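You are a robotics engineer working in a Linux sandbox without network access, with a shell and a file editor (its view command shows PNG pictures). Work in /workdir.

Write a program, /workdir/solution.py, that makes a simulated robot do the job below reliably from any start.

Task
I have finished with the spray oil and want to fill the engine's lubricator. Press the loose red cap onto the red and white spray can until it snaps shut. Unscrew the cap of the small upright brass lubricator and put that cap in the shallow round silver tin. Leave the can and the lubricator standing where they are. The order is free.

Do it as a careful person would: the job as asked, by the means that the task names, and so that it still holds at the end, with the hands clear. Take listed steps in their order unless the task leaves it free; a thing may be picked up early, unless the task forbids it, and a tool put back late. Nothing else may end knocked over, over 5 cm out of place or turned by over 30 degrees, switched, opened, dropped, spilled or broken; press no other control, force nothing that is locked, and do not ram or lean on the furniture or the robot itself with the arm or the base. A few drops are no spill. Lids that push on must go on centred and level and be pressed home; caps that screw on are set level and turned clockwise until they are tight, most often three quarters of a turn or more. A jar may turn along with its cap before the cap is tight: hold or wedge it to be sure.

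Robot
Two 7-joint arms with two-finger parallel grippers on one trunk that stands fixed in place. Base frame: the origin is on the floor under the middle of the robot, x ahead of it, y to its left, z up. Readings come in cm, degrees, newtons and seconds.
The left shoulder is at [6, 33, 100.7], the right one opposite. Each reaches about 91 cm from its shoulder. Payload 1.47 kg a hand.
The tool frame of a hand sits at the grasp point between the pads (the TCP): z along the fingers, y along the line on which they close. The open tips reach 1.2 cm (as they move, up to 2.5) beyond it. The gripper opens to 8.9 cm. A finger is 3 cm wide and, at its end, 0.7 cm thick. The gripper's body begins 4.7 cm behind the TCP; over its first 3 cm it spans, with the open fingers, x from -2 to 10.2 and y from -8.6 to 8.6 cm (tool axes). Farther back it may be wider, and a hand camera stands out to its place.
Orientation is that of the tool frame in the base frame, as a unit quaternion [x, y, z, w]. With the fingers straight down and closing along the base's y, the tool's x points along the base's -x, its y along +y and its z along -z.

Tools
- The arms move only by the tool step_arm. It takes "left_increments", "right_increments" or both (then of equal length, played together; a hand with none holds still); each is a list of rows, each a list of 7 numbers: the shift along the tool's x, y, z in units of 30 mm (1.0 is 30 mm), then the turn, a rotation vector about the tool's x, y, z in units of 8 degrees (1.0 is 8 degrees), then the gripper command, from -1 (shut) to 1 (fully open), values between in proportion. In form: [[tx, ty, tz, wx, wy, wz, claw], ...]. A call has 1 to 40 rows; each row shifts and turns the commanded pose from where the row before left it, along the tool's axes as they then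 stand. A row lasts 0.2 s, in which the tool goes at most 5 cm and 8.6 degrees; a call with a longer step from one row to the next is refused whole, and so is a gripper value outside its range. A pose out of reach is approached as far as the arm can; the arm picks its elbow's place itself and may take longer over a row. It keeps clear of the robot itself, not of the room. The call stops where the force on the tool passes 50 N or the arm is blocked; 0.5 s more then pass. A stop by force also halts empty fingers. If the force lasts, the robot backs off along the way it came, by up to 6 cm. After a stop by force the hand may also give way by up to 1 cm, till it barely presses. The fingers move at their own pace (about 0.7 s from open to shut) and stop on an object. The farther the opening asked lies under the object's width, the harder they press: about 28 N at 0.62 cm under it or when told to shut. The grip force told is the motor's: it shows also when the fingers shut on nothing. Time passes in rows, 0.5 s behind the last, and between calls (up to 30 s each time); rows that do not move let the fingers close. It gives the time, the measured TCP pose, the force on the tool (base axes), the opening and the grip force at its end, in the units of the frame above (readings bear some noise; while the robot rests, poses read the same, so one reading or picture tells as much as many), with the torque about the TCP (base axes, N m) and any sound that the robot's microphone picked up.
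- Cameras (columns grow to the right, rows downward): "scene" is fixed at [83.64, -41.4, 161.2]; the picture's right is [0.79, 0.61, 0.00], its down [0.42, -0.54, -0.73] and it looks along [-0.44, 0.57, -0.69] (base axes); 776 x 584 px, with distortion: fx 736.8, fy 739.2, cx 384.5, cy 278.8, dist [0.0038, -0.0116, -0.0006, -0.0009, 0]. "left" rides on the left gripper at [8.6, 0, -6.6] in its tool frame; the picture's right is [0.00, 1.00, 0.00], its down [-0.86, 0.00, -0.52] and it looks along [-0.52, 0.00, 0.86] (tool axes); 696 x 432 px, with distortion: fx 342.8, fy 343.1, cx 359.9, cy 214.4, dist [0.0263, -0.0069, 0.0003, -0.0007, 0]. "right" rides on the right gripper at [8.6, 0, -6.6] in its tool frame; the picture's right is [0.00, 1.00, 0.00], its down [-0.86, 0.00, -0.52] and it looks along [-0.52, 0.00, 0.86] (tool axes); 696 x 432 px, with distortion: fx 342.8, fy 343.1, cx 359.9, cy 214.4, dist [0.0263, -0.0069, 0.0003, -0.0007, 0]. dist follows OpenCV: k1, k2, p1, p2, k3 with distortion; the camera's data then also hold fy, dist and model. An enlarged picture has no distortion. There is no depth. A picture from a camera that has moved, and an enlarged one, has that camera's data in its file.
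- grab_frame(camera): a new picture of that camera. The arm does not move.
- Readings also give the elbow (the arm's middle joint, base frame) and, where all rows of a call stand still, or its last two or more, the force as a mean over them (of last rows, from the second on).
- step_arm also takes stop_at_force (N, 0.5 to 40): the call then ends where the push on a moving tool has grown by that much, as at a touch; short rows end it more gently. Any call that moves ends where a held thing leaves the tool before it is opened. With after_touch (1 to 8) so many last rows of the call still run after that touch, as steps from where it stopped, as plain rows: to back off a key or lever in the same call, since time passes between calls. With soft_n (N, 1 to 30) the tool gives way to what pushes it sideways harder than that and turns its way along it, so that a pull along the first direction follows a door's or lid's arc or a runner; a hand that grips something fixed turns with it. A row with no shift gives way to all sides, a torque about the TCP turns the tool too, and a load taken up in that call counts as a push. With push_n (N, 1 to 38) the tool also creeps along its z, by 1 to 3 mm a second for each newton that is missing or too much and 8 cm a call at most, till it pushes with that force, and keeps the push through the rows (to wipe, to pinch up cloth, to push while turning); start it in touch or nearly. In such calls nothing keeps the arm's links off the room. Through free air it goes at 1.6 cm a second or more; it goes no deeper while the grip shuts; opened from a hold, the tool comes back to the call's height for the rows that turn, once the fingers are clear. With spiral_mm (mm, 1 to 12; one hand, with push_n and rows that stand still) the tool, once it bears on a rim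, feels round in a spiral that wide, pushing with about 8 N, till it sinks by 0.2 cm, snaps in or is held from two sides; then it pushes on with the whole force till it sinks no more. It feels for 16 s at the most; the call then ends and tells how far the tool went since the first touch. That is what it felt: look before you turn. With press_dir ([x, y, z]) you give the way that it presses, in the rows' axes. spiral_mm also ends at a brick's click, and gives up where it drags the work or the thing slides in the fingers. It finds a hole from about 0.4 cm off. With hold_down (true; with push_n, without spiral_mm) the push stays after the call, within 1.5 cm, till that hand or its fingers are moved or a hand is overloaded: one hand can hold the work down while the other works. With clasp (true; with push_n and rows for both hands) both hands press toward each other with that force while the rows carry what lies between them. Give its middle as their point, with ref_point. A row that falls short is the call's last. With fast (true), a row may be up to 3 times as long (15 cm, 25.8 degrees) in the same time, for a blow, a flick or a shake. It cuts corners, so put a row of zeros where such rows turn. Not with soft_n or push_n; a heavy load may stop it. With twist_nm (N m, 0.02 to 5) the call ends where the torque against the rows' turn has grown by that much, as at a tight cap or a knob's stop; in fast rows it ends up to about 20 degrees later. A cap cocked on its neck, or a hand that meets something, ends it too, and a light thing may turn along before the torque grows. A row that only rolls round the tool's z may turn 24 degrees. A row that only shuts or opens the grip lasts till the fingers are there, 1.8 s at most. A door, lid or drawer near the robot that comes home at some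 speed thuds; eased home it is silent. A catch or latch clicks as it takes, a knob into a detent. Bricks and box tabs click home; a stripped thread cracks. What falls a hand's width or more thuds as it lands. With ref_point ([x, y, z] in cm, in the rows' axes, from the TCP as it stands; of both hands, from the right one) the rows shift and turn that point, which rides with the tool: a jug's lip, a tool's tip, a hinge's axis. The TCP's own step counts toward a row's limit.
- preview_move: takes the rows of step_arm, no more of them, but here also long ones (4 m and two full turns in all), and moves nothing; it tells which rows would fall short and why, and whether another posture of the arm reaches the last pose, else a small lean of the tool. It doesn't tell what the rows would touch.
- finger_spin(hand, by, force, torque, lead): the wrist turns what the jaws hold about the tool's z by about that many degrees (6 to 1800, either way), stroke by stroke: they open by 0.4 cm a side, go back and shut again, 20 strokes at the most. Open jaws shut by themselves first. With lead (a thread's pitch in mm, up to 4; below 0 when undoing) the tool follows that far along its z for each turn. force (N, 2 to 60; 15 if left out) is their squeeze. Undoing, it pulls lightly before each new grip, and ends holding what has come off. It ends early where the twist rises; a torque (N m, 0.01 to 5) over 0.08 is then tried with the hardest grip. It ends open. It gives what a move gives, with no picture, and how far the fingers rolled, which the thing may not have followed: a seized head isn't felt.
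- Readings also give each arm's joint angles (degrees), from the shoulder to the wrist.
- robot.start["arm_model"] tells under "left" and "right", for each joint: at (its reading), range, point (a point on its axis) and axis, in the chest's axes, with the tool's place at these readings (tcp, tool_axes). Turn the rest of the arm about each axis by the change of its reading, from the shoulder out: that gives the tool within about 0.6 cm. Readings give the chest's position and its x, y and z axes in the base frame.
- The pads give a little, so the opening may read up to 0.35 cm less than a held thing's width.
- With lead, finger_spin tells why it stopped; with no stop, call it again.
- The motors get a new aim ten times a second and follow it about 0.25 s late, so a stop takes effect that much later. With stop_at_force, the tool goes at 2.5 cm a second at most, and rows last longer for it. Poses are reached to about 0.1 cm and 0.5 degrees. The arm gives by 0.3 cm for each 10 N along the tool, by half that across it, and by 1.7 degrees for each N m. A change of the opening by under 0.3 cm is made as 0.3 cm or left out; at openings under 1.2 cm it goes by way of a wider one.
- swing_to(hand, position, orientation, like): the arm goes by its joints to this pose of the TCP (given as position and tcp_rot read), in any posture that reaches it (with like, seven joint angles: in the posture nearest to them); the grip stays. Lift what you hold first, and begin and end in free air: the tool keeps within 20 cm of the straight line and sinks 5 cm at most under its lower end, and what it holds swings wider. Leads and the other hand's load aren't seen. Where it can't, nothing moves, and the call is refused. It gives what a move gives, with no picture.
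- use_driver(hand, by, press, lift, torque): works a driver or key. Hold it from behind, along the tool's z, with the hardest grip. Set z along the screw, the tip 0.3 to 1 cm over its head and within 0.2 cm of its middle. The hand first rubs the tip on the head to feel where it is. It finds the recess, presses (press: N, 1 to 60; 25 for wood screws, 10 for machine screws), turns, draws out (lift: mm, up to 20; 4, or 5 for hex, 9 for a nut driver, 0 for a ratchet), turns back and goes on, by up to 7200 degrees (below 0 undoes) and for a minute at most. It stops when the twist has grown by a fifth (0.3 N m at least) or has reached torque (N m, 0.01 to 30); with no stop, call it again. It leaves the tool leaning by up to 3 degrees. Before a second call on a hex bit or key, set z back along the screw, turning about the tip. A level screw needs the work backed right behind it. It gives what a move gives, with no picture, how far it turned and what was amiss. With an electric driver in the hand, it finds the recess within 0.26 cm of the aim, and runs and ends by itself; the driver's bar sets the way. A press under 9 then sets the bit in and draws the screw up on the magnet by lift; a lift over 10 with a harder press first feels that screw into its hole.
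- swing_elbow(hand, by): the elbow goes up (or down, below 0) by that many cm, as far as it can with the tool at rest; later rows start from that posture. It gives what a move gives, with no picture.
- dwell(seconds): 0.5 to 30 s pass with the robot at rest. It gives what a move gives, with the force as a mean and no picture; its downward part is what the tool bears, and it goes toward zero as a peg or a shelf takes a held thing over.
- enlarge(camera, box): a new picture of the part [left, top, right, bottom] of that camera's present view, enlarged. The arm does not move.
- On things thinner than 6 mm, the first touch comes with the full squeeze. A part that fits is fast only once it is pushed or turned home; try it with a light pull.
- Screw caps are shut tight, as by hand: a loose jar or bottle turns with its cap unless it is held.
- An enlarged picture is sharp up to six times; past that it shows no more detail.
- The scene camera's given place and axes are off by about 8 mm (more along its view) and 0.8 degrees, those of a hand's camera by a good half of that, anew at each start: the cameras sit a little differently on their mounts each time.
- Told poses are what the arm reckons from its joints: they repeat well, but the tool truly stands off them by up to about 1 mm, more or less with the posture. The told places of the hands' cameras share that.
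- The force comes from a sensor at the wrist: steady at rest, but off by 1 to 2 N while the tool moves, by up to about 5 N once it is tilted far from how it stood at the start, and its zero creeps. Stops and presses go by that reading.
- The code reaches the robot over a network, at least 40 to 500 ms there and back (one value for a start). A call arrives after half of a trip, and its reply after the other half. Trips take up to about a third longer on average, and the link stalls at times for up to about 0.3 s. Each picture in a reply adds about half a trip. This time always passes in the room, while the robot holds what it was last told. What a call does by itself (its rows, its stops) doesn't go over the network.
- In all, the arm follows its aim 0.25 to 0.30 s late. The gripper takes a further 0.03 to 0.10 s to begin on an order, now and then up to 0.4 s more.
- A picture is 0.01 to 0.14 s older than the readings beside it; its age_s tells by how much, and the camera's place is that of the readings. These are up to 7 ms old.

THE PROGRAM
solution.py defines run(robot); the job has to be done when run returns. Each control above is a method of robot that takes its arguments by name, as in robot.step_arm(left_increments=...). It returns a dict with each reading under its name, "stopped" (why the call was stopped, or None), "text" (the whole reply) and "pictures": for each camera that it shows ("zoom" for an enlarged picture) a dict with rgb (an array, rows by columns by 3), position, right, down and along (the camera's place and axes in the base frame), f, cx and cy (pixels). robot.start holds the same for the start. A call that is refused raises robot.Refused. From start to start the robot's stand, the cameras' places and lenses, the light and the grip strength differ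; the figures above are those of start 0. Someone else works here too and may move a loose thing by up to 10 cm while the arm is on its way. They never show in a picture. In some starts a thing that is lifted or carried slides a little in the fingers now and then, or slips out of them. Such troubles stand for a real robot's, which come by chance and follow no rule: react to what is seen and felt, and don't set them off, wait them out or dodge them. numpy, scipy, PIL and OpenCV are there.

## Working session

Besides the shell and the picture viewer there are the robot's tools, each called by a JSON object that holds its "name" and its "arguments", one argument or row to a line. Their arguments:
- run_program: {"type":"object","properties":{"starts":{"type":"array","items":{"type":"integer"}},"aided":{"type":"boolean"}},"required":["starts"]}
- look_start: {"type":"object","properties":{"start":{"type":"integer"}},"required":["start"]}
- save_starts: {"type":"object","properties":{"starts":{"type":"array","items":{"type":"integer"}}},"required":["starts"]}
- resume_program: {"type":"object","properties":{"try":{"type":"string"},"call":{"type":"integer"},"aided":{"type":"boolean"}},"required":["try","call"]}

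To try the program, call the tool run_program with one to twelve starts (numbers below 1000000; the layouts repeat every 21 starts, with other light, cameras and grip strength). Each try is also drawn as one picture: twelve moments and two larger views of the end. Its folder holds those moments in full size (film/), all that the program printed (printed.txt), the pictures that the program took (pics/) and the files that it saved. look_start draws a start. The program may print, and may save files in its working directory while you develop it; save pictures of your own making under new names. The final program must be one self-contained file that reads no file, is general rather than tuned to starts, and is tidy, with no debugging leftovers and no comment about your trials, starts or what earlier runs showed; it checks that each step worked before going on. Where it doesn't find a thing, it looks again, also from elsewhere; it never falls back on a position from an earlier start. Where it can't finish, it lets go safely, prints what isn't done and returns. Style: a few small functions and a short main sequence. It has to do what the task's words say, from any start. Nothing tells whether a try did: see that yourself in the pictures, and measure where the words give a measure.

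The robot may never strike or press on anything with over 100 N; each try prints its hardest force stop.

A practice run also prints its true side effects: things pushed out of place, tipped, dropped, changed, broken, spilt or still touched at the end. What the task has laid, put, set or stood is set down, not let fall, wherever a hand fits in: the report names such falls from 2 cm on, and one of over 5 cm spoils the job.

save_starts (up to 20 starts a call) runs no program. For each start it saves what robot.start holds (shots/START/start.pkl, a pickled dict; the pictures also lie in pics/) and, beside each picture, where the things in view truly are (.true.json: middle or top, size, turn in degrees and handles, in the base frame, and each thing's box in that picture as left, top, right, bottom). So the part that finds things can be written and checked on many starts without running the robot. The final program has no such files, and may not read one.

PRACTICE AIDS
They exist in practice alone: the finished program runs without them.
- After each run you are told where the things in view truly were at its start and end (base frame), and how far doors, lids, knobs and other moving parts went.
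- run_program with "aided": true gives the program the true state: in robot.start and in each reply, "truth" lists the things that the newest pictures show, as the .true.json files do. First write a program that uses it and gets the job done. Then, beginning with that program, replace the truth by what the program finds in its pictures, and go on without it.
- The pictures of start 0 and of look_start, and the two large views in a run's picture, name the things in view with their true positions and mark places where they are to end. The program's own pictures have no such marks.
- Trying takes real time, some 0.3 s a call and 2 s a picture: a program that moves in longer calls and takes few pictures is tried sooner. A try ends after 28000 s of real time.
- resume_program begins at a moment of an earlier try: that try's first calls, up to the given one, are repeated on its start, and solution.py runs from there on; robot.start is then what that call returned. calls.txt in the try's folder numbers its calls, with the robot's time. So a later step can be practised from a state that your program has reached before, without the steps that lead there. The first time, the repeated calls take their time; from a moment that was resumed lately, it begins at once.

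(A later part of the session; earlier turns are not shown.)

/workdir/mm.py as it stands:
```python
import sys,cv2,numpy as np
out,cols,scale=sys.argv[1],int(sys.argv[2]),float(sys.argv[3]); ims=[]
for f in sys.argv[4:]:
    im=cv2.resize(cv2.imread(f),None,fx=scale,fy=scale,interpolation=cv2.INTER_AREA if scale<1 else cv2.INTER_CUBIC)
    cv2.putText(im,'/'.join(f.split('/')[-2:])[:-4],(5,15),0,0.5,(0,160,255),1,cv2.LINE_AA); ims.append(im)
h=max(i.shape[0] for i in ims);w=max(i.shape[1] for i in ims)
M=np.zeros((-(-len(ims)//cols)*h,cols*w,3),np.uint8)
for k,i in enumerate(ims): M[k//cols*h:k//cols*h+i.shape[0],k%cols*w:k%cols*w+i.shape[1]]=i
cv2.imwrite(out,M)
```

```bash
cd /workdir && ls && cat mk.sh && wc src/main.py && cat src/main.py
```

```text
__pycache__
dev
g_v01_side.png
g_v02_side.png
g_v03_side.png
g_v04_side.png
g_v05_side.png
g_v06_side.png
g_v07_back.png
g_v08_back.png
g_v09_back.png
g_v10_back.png
g_v11_back.png
g_v12_back.png
m.png
m2.png
m_left_a.png
m_scene_a.png
mk.sh
mm.py
mont.py
pics
runs
shots
solution.py
src
start0
summ.py
#!/bin/bash
# mk.sh [spy|clean]
if [ "$1" = clean ]; then cp src/main.py solution.py; else cat src/main.py src/dbg.py > solution.py; fi
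if [ "$1" = spy ]; then echo "SPY = True" >> solution.py; fi
python3 -m py_compile solution.py
  659  3391 27755 src/main.py
"""Press the red cap onto the spray can; unscrew the lubricator's cap and lay it in the tin.

Lengths are in cm, angles in degrees and forces in newtons. A hand's attitude is given by its
yaw (the bearing of its camera) and its dip (how far the fingers point below the horizontal).
"""
from dataclasses import dataclass
from functools import partial

import cv2
import numpy as np
from scipy.ndimage import label, map_coordinates
from scipy.optimize import least_squares
from scipy.spatial.transform import Rotation

UP = np.array([0.0, 0.0, 1.0])
BENCH_GUESS = 88.0    # first guess at the bench's height; each hand measures it
TRAVEL = 23.0         # at this height over the bench a hand clears everything on it
AIM = 14.0            # things are viewed this far off the fingers' direction, clear of a load
OPEN = 8.87
TCP = np.zeros(3)
CORNER = np.array([1.55, 0.0, 2.5])    # the fingertips' corner on the camera's side, tool frame
HAND_BOXES = np.array([[[-1.6, -5.5, -2], [1.6, 5.5, 2.5]], [[-2.1, -8.6, -8], [2.1, 8.6, -2]],
                       [[-5.3, -5.3, -30], [3.8, 5.3, -7]], [[3, -2.5, -9.5], [10.2, 2.5, -6]]])
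CAN_SHOULDER, CAN_TOP = 13.0, 16.2


class Trouble(Exception):
    """A step has not worked."""


# ---------------------------------------------------------------- geometry

def bearing(yaw):
    yaw = np.radians(yaw)
    return np.stack([np.cos(yaw), np.sin(yaw), 0 * yaw], -1)


def attitude(yaw, dip):
    """The tool's axes as the columns of a matrix."""
    cos, sin = np.cos(np.radians(dip)), np.sin(np.radians(dip))
    x, z = bearing(yaw) * sin + UP * cos, bearing(yaw) * cos - UP * sin
    return np.column_stack([x, np.cross(z, x), z])


def near_angle(angle, middle):
    return middle + (angle - middle + 180) % 360 - 180


def apart(a, b):
    return np.linalg.norm((a - b)[..., :2], axis=-1)


def arc(radius, height, first=0, last=345, count=13):
    return radius * bearing(np.linspace(first, last, count)) + height * UP


def rings(*profile):
    return np.concatenate([arc(radius, height, 0, 356, 90) for radius, height in profile])


def can_clearance(can, position, axes):
    """The room between the spray can and a hand at this pose."""
    spine = (can.at + np.arange(CAN_TOP)[:, None] * UP - position) @ axes
    nearest = np.clip(spine[:, None], HAND_BOXES[:, 0], HAND_BOXES[:, 1])
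    return np.linalg.norm(spine[:, None] - nearest, axis=-1).min() - can.radius


# ---------------------------------------------------------------- what the things look like

@dataclass
class Thing:
    """A round thing on the bench; its points are given from the middle of its foot.

    A cue (map, inner, outer) says that a picture's map is higher at the inner points than at
    the outer ones; their angle 0 faces the camera. The outline runs round `sharp` and `faint`,
    and is only measured where it runs along `sharp`.
    """
    name: str
    radius: float
    height: float
    cues: list
    sharp: np.ndarray = None
    faint: np.ndarray = None
    least_score: float = 0.5
    most_misfit: float = 0.1
    at: np.ndarray = None
    yaw: float = 0.0


def red_cap():
    return Thing("red cap", 3.3, 4.6, [
        ("red", arc(1.8, 4.6), None),
        ("red", arc(2.8, 4.6, 90, 270), arc(3.8, 4.6, 90, 270)),
        ("red", arc(2.8, 4.6, -80, 80), arc(3.9, 0, -80, 80))],
        sharp=rings((3.23, 4.15), (3.2, 4.32), (3.1, 4.47), (2.95, 4.57), (2.78, 4.6)),
        faint=rings((3.23, 0)))


def spray_can():
    return Thing("spray can", 3.3, 2.0, [
        ("red", arc(3.25, 0.9, -60, 60), arc(3.8, 0, -60, 60)),
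        ("grey", arc(3.25, 6.5, -70, 70), None)],
        sharp=rings((3.25, 0.35)), faint=rings((4.6, 6)))


def lubricator():
    pipe = [arc(radius, along)[:, ::-1] + 2.59 * UP
            for radius, along in ((0.15, 2.15), (0.32, 1.85), (0.32, 1.4))]
    body = rings((1.06, 0.02), (1.08, 3.4), (0.98, 4.04), (0.86, 4.17), (0, 4.3))
    return Thing("lubricator", 2.2, 4.3, [
        ("brass", np.linspace((0.8, 0, 0.3), (0.8, 0, 4), 9), None),
        ("brass", arc(0.6, 4.1, 90, 270), arc(1.5, 4.1, 90, 270)),
        ("brass", arc(0.6, 4.1, -90, 90), arc(1.6, 0, -90, 90))],
        sharp=np.concatenate([body, *pipe]), faint=arc(0, 1), least_score=0.4)


def brass_cap():
    return Thing("lubricator's cap", 1.6, 1.1, [
        ("brass", arc(0.3, 0.6), None), ("brass", arc(0.6, 0.6), arc(1.6, 0.5)),
        ("grey", arc(1.7, 0.5), None)],
        sharp=rings((0.9, 0.1), (0.9, 0.9)), faint=arc(0, 0.5), most_misfit=0.3)


def silver_tin():
    sides = [0, 1, 2, -3, -2, -1]
    return Thing("tin", 3.05, 1.6, [
        ("dark", arc(2.9, 1.3, 100, 260, 17), arc(3.35, 1.6, 100, 260, 17)),
        ("dim", arc(2.0, 0.1, 100, 260), arc(3.5, 1.6, 100, 260)),
        ("dim", arc(1.0, 0.1, -80, 80), arc(3.8, 0, -80, 80)),
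        ("dim", arc(2.9, 1.3, 75, 285, 15)[sides], arc(3.4, 1.6, 75, 285, 15)[sides]),
        ("grey", arc(2.0, 0.1), None), ("grey", arc(2.9, 1.3, 100, 260), None)],
        least_score=0.6)


# ---------------------------------------------------------------- pictures

COMPASS = bearing(np.arange(0, 360, 10))[:, :2].T


def colour_maps(rgb):
    """Where a picture is red, brass or grey without its colour cast, and how dark it is."""
    soft = cv2.GaussianBlur(rgb.astype(np.float32), (0, 0), 0.8) + 6
    low, high = soft.min(2), soft.max(2)
    plain = soft[(low > 0.75 * high) & (high < 255) & (low > 60)]
    if len(plain) > 500:
        soft /= np.median(plain / plain.mean(1, keepdims=True), 0)
    r, g, b = soft.transpose(2, 0, 1)
    maps = {"red": (r - g > 0.25 * r) & (g - b < 0.5 * (r - g)) & (r > 35),
            "brass": (g - b > 0.24 * g) & (r > g) & (g - b > 0.3 * (r - g)) & (r > 30),
            "grey": soft.min(2) > 0.7 * soft.max(2),
            "dark": -np.log(g) / 0.45, "dim": -np.log(g) / 0.15}
    return {name: layer.astype(np.float32) for name, layer in maps.items()}


class Camera:
    """A pinhole camera whose told place is corrected by a shift and a turn (six numbers)."""

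    def __init__(self, picture, correction):
        self.origin = np.array(picture["position"])
        self.axes = np.column_stack([picture[key] for key in ("right", "down", "along")])
        self.origin = self.origin + self.axes @ correction[:3]
        self.axes = self.axes @ Rotation.from_rotvec(correction[3:], degrees=True).as_matrix()
        self.focal, self.middle = picture["f"], np.array([picture["cx"], picture["cy"]])
        self.size = np.array(picture["rgb"].shape[1::-1])

    def slopes(self, points):
        local = (points - self.origin) @ self.axes
        return local[..., :2] / np.maximum(local[..., 2:], 0.1)

    def pixels(self, points):
        return self.slopes(points) * self.focal + self.middle

    def on_level(self, pixels, height):
        rays = np.column_stack([(pixels - self.middle) / self.focal, np.ones(len(pixels))])
        rays = rays @ self.axes.T
        rays = rays[rays[:, 2] < -0.3]
        return self.origin + rays * (height - self.origin[2]) / rays[:, 2:]


def likely_places(thing, maps, camera, bench):
    """The places on the bench where a picture meets all of a thing's cues, the best first."""
    lattice = np.mgrid[:camera.size[0]:3, :camera.size[1]:3].reshape(2, -1).T
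    places = camera.on_level(lattice, bench)
    towards = (camera.origin - places) * (1, 1, 0)
    towards /= np.linalg.norm(towards, axis=1, keepdims=True) + 1e-9
    frames = np.stack([towards, np.cross(UP, towards), 0 * towards + UP], 1)
    scores = np.ones(len(places))
    for name, inner, outer in thing.cues:
        def sample(points):
            pixels = camera.pixels(places[:, None] + points @ frames)
            return map_coordinates(maps[name].T, pixels.T, order=1, cval=np.nan)
        rise = sample(inner) - (0 if outer is None else sample(outer))
        scores *= np.nan_to_num(rise).clip(0, 1).mean(0)
        keep = scores > 0.3
        places, frames, scores = places[keep], frames[keep], scores[keep]
    found = []
    while len(places) and len(found) < 4:
        same = apart(places, places[scores.argmax()]) < 1.5 * thing.radius
        found.append((places[same & (scores > 0.95 * scores.max())].mean(0), scores.max()))
        places, scores = places[~same], scores[~same]
    return found


def outline(thing, place, maps, camera):
    """How far the thing's colour reaches in each direction of a picture."""
    shell = place + rings((thing.radius + 0.5, -0.3), (thing.radius + 0.5, thing.height + 0.3))
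    hull = cv2.convexHull(camera.pixels(shell).astype(np.int32))
    blobs = label(cv2.morphologyEx(maps[thing.cues[0][0]], cv2.MORPH_OPEN, np.ones((3, 3))))[0]
    inside = cv2.fillConvexPoly(np.zeros(blobs.shape, np.uint8), hull, 1)
    share = np.bincount(blobs.ravel(), inside.ravel()) / np.bincount(blobs.ravel())
    mask = (blobs > 0) & (inside > 0) & (share[blobs] > 0.25)
    pixels = np.vstack([np.argwhere(mask)[:, ::-1], camera.pixels(place + thing.height / 2 * UP)])
    return ((pixels - camera.middle) / camera.focal @ COMPASS).max(0)


def outline_misfit(thing, place, yaw, sights, correction):
    """By how much the outlines seen differ from those of the thing at this place."""
    turn = Rotation.from_euler("z", yaw, degrees=True).as_matrix()
    points = place + np.concatenate([thing.sharp, thing.faint]) @ turn.T
    misfits = []
    for picture, seen in sights:
        camera = Camera(picture, correction)
        reach = camera.slopes(points) @ COMPASS
        depth = (place - camera.origin) @ camera.axes[:, 2]
        misfits.append((seen - reach.max(0)) * depth * (reach.argmax(0) < len(thing.sharp)))
    return np.concatenate(misfits)


def fit_outlines(thing, place, yaws, sights, correction, height_doubt, camera_doubt):
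    """The place, yaw and camera correction that explain the outlines best, and what is left."""
    def misfit(x):
        return outline_misfit(thing, x[:3], x[3], sights, x[4:])

    def solve(guess):
        return least_squares(lambda x: np.r_[misfit(x) / 0.1, (x - guess) / doubt], guess,
                             x_scale=doubt, loss="soft_l1", max_nfev=25)
    doubt = np.r_[10, 10, height_doubt, 300, [camera_doubt] * 6]
    best = min((solve(np.r_[place, yaw, correction]) for yaw in yaws), key=lambda s: s.cost).x
    left = misfit(best)
    return best[:3], best[3], best[4:], np.sqrt(np.mean(left[left != 0] ** 2))


# ---------------------------------------------------------------- an arm with its camera

class Arm:
    def __init__(self, robot, side, readings):
        self.robot, self.side, self.readings = robot, side, readings
        self.sign = 1 if side == "left" else -1
        self.middle_yaw = 180 + 165 * self.sign    # the wrist turns half round either way from here
        self.claw = 1.0
        self.heard = ""
        self.refuge = None    # while a thing is carried: a place, yaw and dip to set it down at
        self.bench = BENCH_GUESS
        self.correction = np.zeros(6)
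        self.lens = (robot.start["pictures"][side]["position"] - self.point()) @ self.axes()

    def read(self, name):
        return self.readings[f"{self.side}_{name}"]

    def axes(self):
        return Rotation.from_quat(self.read("tcp_rot")).as_matrix()

    def point(self, part=TCP):
        return self.read("position") + self.axes() @ part

    def angles(self):
        """The hand's yaw, counted the way that its wrist can turn, and its dip."""
        x, y, z = self.axes().T
        yaw = near_angle(np.degrees(np.arctan2(y[0], -y[1])), self.middle_yaw)
        return yaw, np.degrees(np.arctan2(-z[2], x[2]))

    def rows(self, target, yaw, dip, part, stride):
        """Rows that take a part of the hand straight to the target."""
        position, axes = self.point(), self.axes()
        first, last = np.r_[self.point(part), self.angles()], np.r_[target, yaw, dip]
        count = max(np.linalg.norm((last - first)[:3]) / stride, np.abs(last - first)[3:].sum() / 7)
        rows = []
        for stage in np.linspace(first, last, int(count) + 2)[1:]:
            next_axes = attitude(*stage[3:])
            next_position = stage[:3] - next_axes @ part
            turn = Rotation.from_matrix(axes.T @ next_axes).as_rotvec(degrees=True)
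            rows.append(np.r_[(next_position - position) @ axes / 3, turn / 8, self.claw].tolist())
            position, axes = next_position, next_axes
        return rows

    def play(self, rows, **options):
        """Play the rows; True if they ended at a touch that was asked for."""
        self.readings.update(self.robot.step_arm(**{f"{self.side}_increments": rows}, **options))
        self.heard += str(self.readings.pop("heard", None) or "")
        stopped = self.readings["stopped"] or ""
        if "left the tool" in stopped or self.refuge and self.read("finger_gap") < 0.5:
            self.refuge = None
            raise Trouble("a thing has slipped out of the fingers")
        if stopped and not options:
            raise Trouble(f"the {self.side} arm was {stopped}")
        return bool(stopped)

    def go(self, target, yaw, dip, part=TCP, touch=None):
        """Move to a pose; with `touch`, stop at that force and tell whether it came."""
        rows = self.rows(target, yaw, dip, part, 0.25 if touch else 3.5)
        options = {"stop_at_force": touch} if touch else {}
        return any(self.play(rows[i:i + 40], **options) for i in range(0, len(rows), 40))

    def reach(self, target, yaw, dip, part=TCP):
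        """Move to a pose through free air and make sure that the hand is there."""
        for _ in range(4):
            self.go(target, yaw, dip, part)
            if np.linalg.norm(self.point(part) - target) < 0.25:
                return
        raise Trouble(f"the {self.side} arm cannot reach {target.round()}")

    def rise(self, by):
        self.go(self.point() + by * UP, *self.angles())

    def rise_to(self, height):
        for _ in range(2):
            if self.point()[2] < height - 1:
                self.rise(height - self.point()[2])

    def park(self, yaw=None):
        """Go up and back to a place before the shoulder, where every yaw is within reach."""
        self.rise_to(self.bench + TRAVEL)
        yaw = np.clip(yaw or self.angles()[0], self.middle_yaw - 140, self.middle_yaw + 140)
        self.go(np.array([40, 34 * self.sign, self.bench + 30]), yaw, 90)

    def travel(self, target, yaw, dip):
        """Go up first and then across; for a wide turn, go by way of the parking place."""
        self.rise_to(min(target[2], self.bench + TRAVEL))
        if abs(yaw - self.angles()[0]) > 130:
            self.park()
            self.park(yaw)
        self.go(target, yaw, dip)

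    def swing(self, target, yaw, dip, posture):
        """Go through free air to a pose, with the joints as near to this posture as they can be."""
        turn = Rotation.from_matrix(attitude(yaw, dip)).as_quat()
        self.readings.update(self.robot.swing_to(hand=self.side, position=target, like=posture,
                                                 orientation=turn.tolist()))

    def touch_down(self, spot, yaw, dip):
        """Lower the fingertips' corner to the spot, where the hand should just meet the bench."""
        self.go(spot - 0.9 * UP, yaw, dip, CORNER, touch=2.5)
        if abs((self.point(CORNER) - spot)[2]) > 0.7:
            raise Trouble(f"the {self.side} fingers did not meet the bench where they should")

    def grip(self, gap):
        """Ask for this opening and tell the one that was reached."""
        self.claw = 2 * min(gap / OPEN, 1) - 1
        self.play([[0.0] * 6 + [self.claw]])
        return self.read("finger_gap")

    def release(self, by):
        self.refuge = None
        self.grip(self.read("finger_gap") + by)

    def face(self, thing, yaw, dip, height=TRAVEL):
        """Bring the camera to where it looks at the thing from this attitude."""
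        ray = attitude(yaw, dip + AIM)[:, 2]
        start = thing.at + thing.height / 2 * UP - attitude(yaw, dip) @ self.lens
        self.travel(start + ray * (self.bench + height - start[2]) / ray[2], yaw, dip)

    def glance(self, thing):
        """The camera as it stands and the places in its view where the thing may be."""
        picture = self.robot.grab_frame(camera=self.side)["pictures"][self.side]
        camera = Camera(picture, self.correction)
        return camera, likely_places(thing, colour_maps(picture["rgb"]), camera, self.bench)

    def look_for(self, thing):
        """Note where the thing is, if it can be seen from here, and return that sight of it."""
        wide, places = self.glance(thing)
        for rough, _ in places:
            if thing.at is not None and apart(rough, thing.at) > 20:
                continue
            corners = wide.pixels(rough + rings((thing.radius + 3, 0), (thing.radius + 3, 4)))
            box = np.r_[corners.min(0).clip(0), np.minimum(corners.max(0), wide.size)]
            zoom = self.robot.enlarge(camera=self.side, box=box.astype(int).tolist())
            sight = self.measure(thing, zoom["pictures"]["zoom"])
            if sight:
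                return sight
        return None

    def measure(self, thing, picture):
        camera, maps = Camera(picture, self.correction), colour_maps(picture["rgb"])
        for place, score in likely_places(thing, maps, camera, self.bench):
            sight, yaw, misfit = (picture, None), 0, 0
            if thing.sharp is not None:
                sight = picture, outline(thing, place, maps, camera)
                doubt = 0.01 if self.correction.any() else 1
                place, yaw, _, misfit = fit_outlines(thing, place, range(0, 360, 72), [sight],
                                                     self.correction, doubt, 0.001)
            if score > thing.least_score and misfit < thing.most_misfit:
                thing.at, thing.yaw = place, yaw
                return sight
        return None


# ---------------------------------------------------------------- finding things

def search(arm, thing):
    """Look for the thing from one place after another; True if it is seen."""
    for x, y, dip in ((48, 18, 100), (42, 3, 110), (55, 8, 90), (52, 32, 90), (42, 15, 80)):
        arm.travel(np.array([x, y * arm.sign, arm.bench + 32]), 180 + 15 * arm.sign, dip)
        if arm.look_for(thing):
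            return True
    return False


def find(arm, *things):
    for thing in things:
        if not search(arm, thing):
            raise Trouble(f"the {thing.name} is not to be seen")


def locate(arm, thing, yaw, dip):
    """Measure the thing's place from close by, following it if it has been moved."""
    for _ in range(4):
        expected = thing.at
        arm.face(thing, yaw, dip)
        sight = arm.look_for(thing)
        if not sight:
            find(arm, thing)
            yaw += 35 * np.sign(arm.middle_yaw - yaw)
        elif apart(thing.at, expected) < 3:
            return sight
    raise Trouble(f"the {thing.name} cannot be measured")


def calibrate(arm, thing, views):
    """Look at a thing from all round to learn how the camera sits and how high the bench is."""
    sights = [locate(arm, thing, yaw, dip) for yaw, dip in views]
    place, yaw, correction, misfit = fit_outlines(thing, thing.at, [thing.yaw], sights,
                                                  np.zeros(6), 5, 0.45)
    if misfit > 0.08:
        raise Trouble(f"the views of the {thing.name} do not agree")
    thing.at, thing.yaw, arm.correction, arm.bench = place, yaw, correction, place[2]


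def check_it_has_stayed(arm, thing):
    """A last look before a touch: the thing is still where the hand is going."""
    if not any(apart(place, thing.at) < 0.8 for place, _ in arm.glance(thing)[1]):
        raise Trouble(f"the {thing.name} is no longer where it was")


# ---------------------------------------------------------------- the spray can

CAP_GRIP = 3.5    # the red cap is held this far over its lower edge
CAP_YAW, CAP_DIP = -125, 110


def pick_up_red_cap(arm, cap, can):
    def room(yaw):
        return min(2, can_clearance(can, cap.at + CAP_GRIP * UP, attitude(yaw, CAP_DIP)))
    arm.grip(OPEN)
    locate(arm, cap, CAP_YAW, CAP_DIP)
    spot, yaw = cap.at + CAP_GRIP * UP, max(range(CAP_YAW, 170, 20), key=room)
    arm.travel(cap.at + TRAVEL * UP, yaw, CAP_DIP)
    arm.reach(spot + 5 * UP, yaw, CAP_DIP)
    check_it_has_stayed(arm, cap)
    if arm.go(spot, yaw, CAP_DIP, touch=5):
        raise Trouble("a finger met something beside the red cap")
    if not 5.3 < arm.grip(0) < 6.9:
        raise Trouble("the fingers missed the red cap")
    arm.refuge = cap.at, yaw, CAP_DIP


def press_red_cap_on(arm, can):
    """Press the cap home in the grip and, if it has not snapped, again with the fingertips."""
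    locate(arm, can, CAP_YAW, CAP_DIP)
    seat = can.at + (CAN_SHOULDER + CAP_GRIP) * UP
    arm.travel(can.at + TRAVEL * UP, CAP_YAW, CAP_DIP)
    arm.reach(seat + 4 * UP, CAP_YAW, CAP_DIP)
    arm.heard = ""
    met = arm.go(seat - 1.5 * UP, CAP_YAW, CAP_DIP, touch=3)
    if not met or arm.point()[2] > seat[2] + 1.2:
        raise Trouble("the red cap does not come down on the can's shoulder")
    arm.go(seat - 4 * UP, CAP_YAW, CAP_DIP, touch=20)
    arm.release(OPEN)
    if "snap" not in arm.heard:
        arm.rise(6)
        arm.grip(2)
        arm.reach(seat + 2.5 * UP, CAP_YAW, CAP_DIP, CORNER)
        arm.go(seat - 3 * UP, CAP_YAW, CAP_DIP, CORNER, touch=32)
        arm.rise(2)
    if "snap" not in arm.heard:
        raise Trouble("the red cap has not snapped on")


def cap_the_can(arm, cap, can):
    find(arm, can, cap)
    if not arm.correction.any():
        calibrate(arm, cap, [(165, 115), (130, 90), (20, 70), (-50, 90), (CAP_YAW, CAP_DIP)])
    locate(arm, can, CAP_YAW, CAP_DIP)
    pick_up_red_cap(arm, cap, can)
    press_red_cap_on(arm, can)


# ---------------------------------------------------------------- the lubricator

HOLD_DIP, TURN_DIP = 23, 120    # the hands lean apart, so that both fit on the small lubricator
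STROKE = 22                     # the turning hand swings this far to either side
TIN_YAW, TIN_DIP = 505, 108
WRIST_UP = [45, -16, -5, 120, 60, 20, -70]    # keeps the holding arm's wrist off the bench


def hold_lubricator(arm, body, can):
    """Take the body by its flanges, with its pipe between the fingers, and keep it down."""
    def room(yaw):
        hand = body.at - 2 * bearing(yaw) + 2 * UP
        return min(0.2, can_clearance(can, hand, attitude(yaw, HOLD_DIP)))
    arm.grip(4.5)
    find(arm, can)
    yaws = near_angle(body.yaw + 180, 45) + np.linspace(-29, 29, 5)
    yaw = max(sorted(yaws, key=lambda y: abs(y - 45)), key=room)
    spot = body.at + 1.2 * bearing(yaw) + 2.8 * UP
    arm.swing([48, 5, arm.bench + 34], 60, HOLD_DIP, WRIST_UP)
    arm.go(spot + TRAVEL * UP, yaw, HOLD_DIP, CORNER)
    arm.reach(spot + 5 * UP, yaw, HOLD_DIP, CORNER)
    check_it_has_stayed(arm, body)
    arm.touch_down(spot, yaw, HOLD_DIP)
    arm.rise(0.1)
    if not 1.8 < arm.grip(0) < 2.4:
        raise Trouble("the fingers missed the lubricator")
    arm.rise(-0.8)


def comes_loose(arm, unloaded):
    """Pull lightly upward: a cap that is off its thread follows and takes no force."""
    for _ in range(4):
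        arm.rise(0.4)
        if arm.read("force")[2] < unloaded - 2.5:
            return False
    return True


def unscrew(arm, body, yaw):
    """Turn the cap stroke by stroke until a light pull takes it off."""
    def pose(swing, lift):
        spot = body.at + 0.3 * bearing(yaw + swing) + (height + lift) * UP
        return spot, yaw + swing, TURN_DIP, CORNER
    height = 3.5
    arm.grip(3.2)
    arm.face(body, yaw, 100)
    if not arm.look_for(body):
        check_it_has_stayed(arm, body)
    arm.go(*pose(-STROKE, TRAVEL - 6))
    for _ in range(40):
        arm.grip(3.2)
        arm.reach(*pose(-STROKE, 1.0))
        unloaded = arm.read("force")[2]
        arm.go(*pose(-STROKE, 0))
        gap = arm.grip(0)
        if gap < 1.8:
            raise Trouble("the fingers missed the lubricator's cap")
        if gap > 2.12:    # they have caught the flange under the cap
            height += 0.1
            continue
        arm.go(*pose(STROKE, 0))
        if comes_loose(arm, unloaded):
            return
    raise Trouble("the lubricator's cap does not come off")


def take_cap_off(left, right, body, can):
    locate(left, body, 490, 112)
    left.park()
    hold_lubricator(right, body, can)
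    yaw = right.angles()[0] + 360
    unscrew(left, body, yaw)
    aside = body.at + 8 * bearing(yaw)
    left.refuge = aside, TIN_YAW, TIN_DIP
    left.rise(2)
    left.go(aside + 7 * UP, *left.angles(), CORNER)
    withdraw(right)


def pick_up_brass_cap(arm, cap, body, tin):
    def room(yaw):
        tips = cap.at + 2 * bearing(np.array([yaw - 90, yaw + 90]))
        return min(2.5, *(apart(tips, other.at).min() - other.radius for other in (body, tin)))
    arm.grip(3.4)
    yaw = max((TIN_YAW, 475, 445, 205, 235), key=room)
    spot = cap.at + 0.8 * bearing(yaw) + 0.3 * UP
    arm.travel(spot + TRAVEL * UP, yaw, TIN_DIP)
    arm.reach(spot + 5 * UP, yaw, TIN_DIP, CORNER)
    arm.touch_down(spot, yaw, TIN_DIP)
    arm.rise(0.1)
    if not 0.8 < arm.grip(0) < 2.4:
        raise Trouble("the fingers missed the lubricator's cap")
    arm.refuge = cap.at, yaw, TIN_DIP


def lay_in_tin(arm, tin):
    arm.face(tin, TIN_YAW, TIN_DIP, height=12)
    if not arm.look_for(tin):
        locate(arm, tin, TIN_YAW, TIN_DIP)
    spot = tin.at + 0.8 * bearing(TIN_YAW) + 0.5 * UP
    arm.reach(spot + 5.5 * UP, TIN_YAW, TIN_DIP, CORNER)
    arm.touch_down(spot, TIN_YAW, TIN_DIP)
    arm.release(0.6)


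def lies_in_tin(arm, cap, tin):
    locate(arm, tin, TIN_YAW, TIN_DIP)
    locate(arm, cap, TIN_YAW, TIN_DIP)
    return apart(cap.at, tin.at) < 2.4


def open_the_lubricator(left, right, body, cap, tin, can):
    if not left.correction.any():
        find(left, tin, body)
        calibrate(left, body, [(195, 120), (230, 90), (340, 70), (400, 90), (490, 112)])
    if cap.at is None or not search(left, cap):
        locate(left, tin, TIN_YAW, TIN_DIP)
        cap.at = body.at
        take_cap_off(left, right, body, can)
    elif lies_in_tin(left, cap, tin):
        return
    else:
        pick_up_brass_cap(left, cap, body, tin)
    lay_in_tin(left, tin)
    cap.at = tin.at
    if not lies_in_tin(left, cap, tin):
        raise Trouble("the lubricator's cap has missed the tin")


# ---------------------------------------------------------------- the job

def withdraw(*arms):
    """Set down whatever is carried, let go and take the hands away."""
    for arm in arms:
        if arm.refuge:
            place, yaw, dip = arm.refuge
            arm.travel(place + TRAVEL * UP, yaw, dip)
            arm.go(place, yaw, dip, touch=3)
        arm.release(2)
        arm.park()


def attempt(robot, lack, *steps):
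    """Run the steps, and begin them again if one fails; if it is no use, tell what is lacking."""
    for _ in range(5):
        try:
            for step in steps:
                step()
            return
        except (Trouble, robot.Refused) as trouble:
            print(f"Trouble: {trouble}")
    print(f"Not done: {lack}")


def run(robot):
    readings = dict(robot.start)
    left, right = Arm(robot, "left", readings), Arm(robot, "right", readings)
    can, clear = spray_can(), partial(withdraw, left, right)
    attempt(robot, "the red cap is not snapped onto the spray can",
            clear, partial(cap_the_can, right, red_cap(), can))
    attempt(robot, "the lubricator's cap is not in the tin", clear,
            partial(open_the_lubricator, left, right, lubricator(), brass_cap(), silver_tin(), can))
    attempt(robot, "the hands are not clear", clear)
```

```bash
cd /workdir && cat src/dbg.py && echo ------- && cat dev/x2.py && echo ------ && cat dev/x3.py && ls runs
```

```text
# ---- dev wrapper
_run = run
def run(robot):
    np.set_printoptions(precision=2, suppress=True, linewidth=220)
    log = open('log.txt', 'w'); T = {}
    def P(*a): print(*a, file=log, flush=True)
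    def note(r):
        for t in r.get('truth') or []: T[t['name']] = t
    def tr(n):
        t = T.get(n); return '' if not t else f"{n[:3]}{n[-3:]} {t['centre']} y{t['yaw']} t{t['tilt']}"
    import inspect
    def who(): return next(f.function for f in inspect.stack()[2:] if 'self' not in f.frame.f_locals and not f.function.startswith(('<', '_')))
    note(robot.start)
    play, measure, look = Arm.play, Arm.measure, Arm.look_for
    def _play(s, rows, **o):
        try: return play(s, rows, **o)
        finally:
            R = s.readings; p, A = s.point(), s.axes(); w = who(); note(R)
            other = 'right' if s.side == 'left' else 'left'
            x = ''
            if robot.start.get('truth') and w in ('pick_up_red_cap', 'press_red_cap_on') and s.claw < 0:
                note(robot.grab_frame(camera='right')); x = tr('lid') + ' ' + tr('penetrating oil can') + f" rel {np.array(T['lid']['centre']) - p}"
            if w in ("unscrew", "hold_lubricator", "lay_in_tin", "comes_loose", "pick_up_brass_cap"):
                p = p + A @ CORNER
                x = f"| o F{R[other+'_force']} g{R[other+'_finger_gap']} z{R[other+'_position'][2]}"
                if SPY and robot.start.get('truth'): note(robot.grab_frame(camera='right' if w != 'lay_in_tin' else 'left')); x += ' ' + tr('brass lubricator') + ' ' + tr('lubricator cap')
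            P(f"{R['time_s']:.0f} {w} {s.side[0]} n{len(rows)} {p} {np.round(s.angles())} F{s.read('force')} Mz{s.read('moment')[2]} g{s.read('finger_gap')} J{np.round(s.read('joint angles')).astype(int).tolist() if w in ('hold_lubricator',) else round(s.read('joint angles')[6])} {'STOP '+R['stopped'][:60] if R['stopped'] else ''} {s.heard} {x}")
    def _measure(s, thing, pic):
        cam, maps = Camera(pic, s.correction), colour_maps(pic['rgb'])
        r = measure(s, thing, pic)
        P('   measure', thing.name, [round(float(c), 2) for _, c in likely_places(thing, maps, cam, s.bench)], bool(r), thing.at, round(thing.yaw), 'misfit %.3f' % last[0])
        return r
    last = [0]
    global fit_outlines
    fit = fit_outlines
    def fit_outlines(*a):
        r = fit(*a); last[0] = r[3]
        if len(a[3]) > 1: P('   CAL', *r)
        return r
    Arm.play, Arm.measure = _play, _measure
    _run(robot)
SPY = False
-------

def run(robot):
    np.set_printoptions(precision=1, suppress=True, linewidth=200)
    R = dict(robot.start); robot.start["pictures"] = {s: robot.grab_frame(camera=s)["pictures"][s] for s in ("right",)}
    a = Arm(robot, "right", R); a.claw = -1.0
    def truth():
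        T = {t['name']: t for c in ("right", "scene") for t in robot.grab_frame(camera=c).get("truth", [])}
        return T.get("lid"), T.get("penetrating oil can")
    can = np.array([57.5, -5, 88]); home = np.array([59, -17, 88.])
    for name, frm, to, k in CASES:
        a.go(np.array(frm, float), CAP_YAW, CAP_DIP)
        rows = a.rows(np.array(to, float), CAP_YAW, CAP_DIP, TCP, 3.5)
        for r in rows[k:]: r[6] = 2 * 6.6 / OPEN - 1
        a.claw = 2 * 6.6 / OPEN - 1
        R.update(robot.step_arm(right_increments=rows)); a.grip(OPEN)
        a.go(np.array([48, -18, 120.]), CAP_YAW, 100)
        l, c = truth(); print(name, l and (l['centre'], l['tilt']), c and (c['centre'], c['tilt']))
        if not l or l['tilt'] > 5: break
        p = np.array(l['centre']) + 1.2 * UP
        a.go(np.r_[p[:2], 111], CAP_YAW, CAP_DIP); a.reach(p, CAP_YAW, CAP_DIP); a.grip(0); a.rise_to(111)
------

def run(robot):
    np.set_printoptions(precision=2, suppress=True, linewidth=200)
    R = dict(robot.start); R.update(robot.step_arm(right_increments=[[0]*6+[1.0]])); robot.start.update(R)
    robot.start["pictures"] = {s: robot.grab_frame(camera=s)["pictures"][s] for s in ("right",)}
    a = Arm(robot, "right", R); cap = red_cap(); cap.at = np.array([57.8, -17.8, 88])
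    for y, d in ((-125, 110), (-50, 90), (20, 70), (130, 90), (165, 115)):
        a.face(cap, y, d); print(bool(a.look_for(cap)), cap.at)
003_start0
004_start0
005_start0
006_start0
007_start0
008_start0
009_start0
010_start0
011_start1
011_start10
011_start11
011_start12
011_start2
011_start3
011_start4
011_start5
011_start6
011_start7
011_start8
011_start9
012_start0
013_start2
013_start3
013_start4
013_start7
014_start0
015_start0
016_start0
017_start1
017_start13
017_start14
017_start2
017_start4
017_start6
018_start14
018_start2
018_start6
019_start2
020_start13
020_start15
020_start2
020_start6
021_start6
022_start6
023_start6
024_start6
```

{"name": "resume_program", "arguments": {
  "try": "021_start6",
  "call": 46,
  "aided": true
}}

```text
start 6: the program ran to its end; ended at 92 s after 16 calls; force stops 0; side effects: none; picture: runs/025_start6/film.png
truly, at the start (base frame, cm): penetrating oil can middle [57.5, -5.0, 96.1], turned -90.0 degrees; brass lubricator middle [57.5, 14.4, 89.7], turned -90.0 degrees; lid middle [59.0, -17.0, 90.3], turned -90.0 degrees; lubricator cap middle [57.5, 15.0, 91.8], turned -90.0 degrees
truly, at the end (base frame, cm): penetrating oil can middle [57.5, -5.0, 96.1], turned -90.0 degrees; brass lubricator middle [57.5, 14.4, 89.7], turned -90.0 degrees; lid middle [41.3, -11.7, 90.3], turned -123.0 degrees; lubricator cap middle [57.5, 15.0, 91.8], turned -90.0 degrees; nut tin middle [69.5, 21.0, 88.8], turned -90.0 degrees
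True [ 41.56 -12.19  88.66]
True [ 41.61 -11.7   88.88]
False [ 41.61 -11.7   88.88]
True [ 40.99 -11.73  88.83]
True [ 40.82 -11.85  88.68]
```

```bash
cd /workdir && ls runs/025_start6/pics | head -50; cat runs/021_start6/calls.txt | tail -20; cat runs/021_start6/printed.txt; python3 mm.py m.png 3 0.6 $(ls runs/025_start6/pics/*.png | tail -9)
```

```text
059_scene.json
059_scene.png
061_right.json
061_right.png
063_right.json
063_right.png
064_zoom.json
064_zoom.png
067_right.json
067_right.png
068_zoom.json
068_zoom.png
071_right.json
071_right.png
074_right.json
074_right.png
075_zoom.json
075_zoom.png
077_right.json
077_right.png
078_zoom.json
078_zoom.png
27 41.6 s grab_frame
28 42.3 s enlarge
29 44.5 s step_arm
30 46.1 s step_arm
31 46.5 s grab_frame
32 47.1 s enlarge
33 49.3 s step_arm
34 51.1 s step_arm
35 51.4 s grab_frame
36 56.7 s step_arm
37 58.6 s step_arm
38 58.9 s grab_frame
39 61.3 s step_arm
40 61.5 s grab_frame
41 62.8 s step_arm
42 64.2 s step_arm
43 65.4 s step_arm
44 67.0 s step_arm
45 67.3 s grab_frame
46 67.8 s grab_frame
view ([57.8, -17.8, 90.3], 180) ([57.5, -5.0, 96.1], 0)
```

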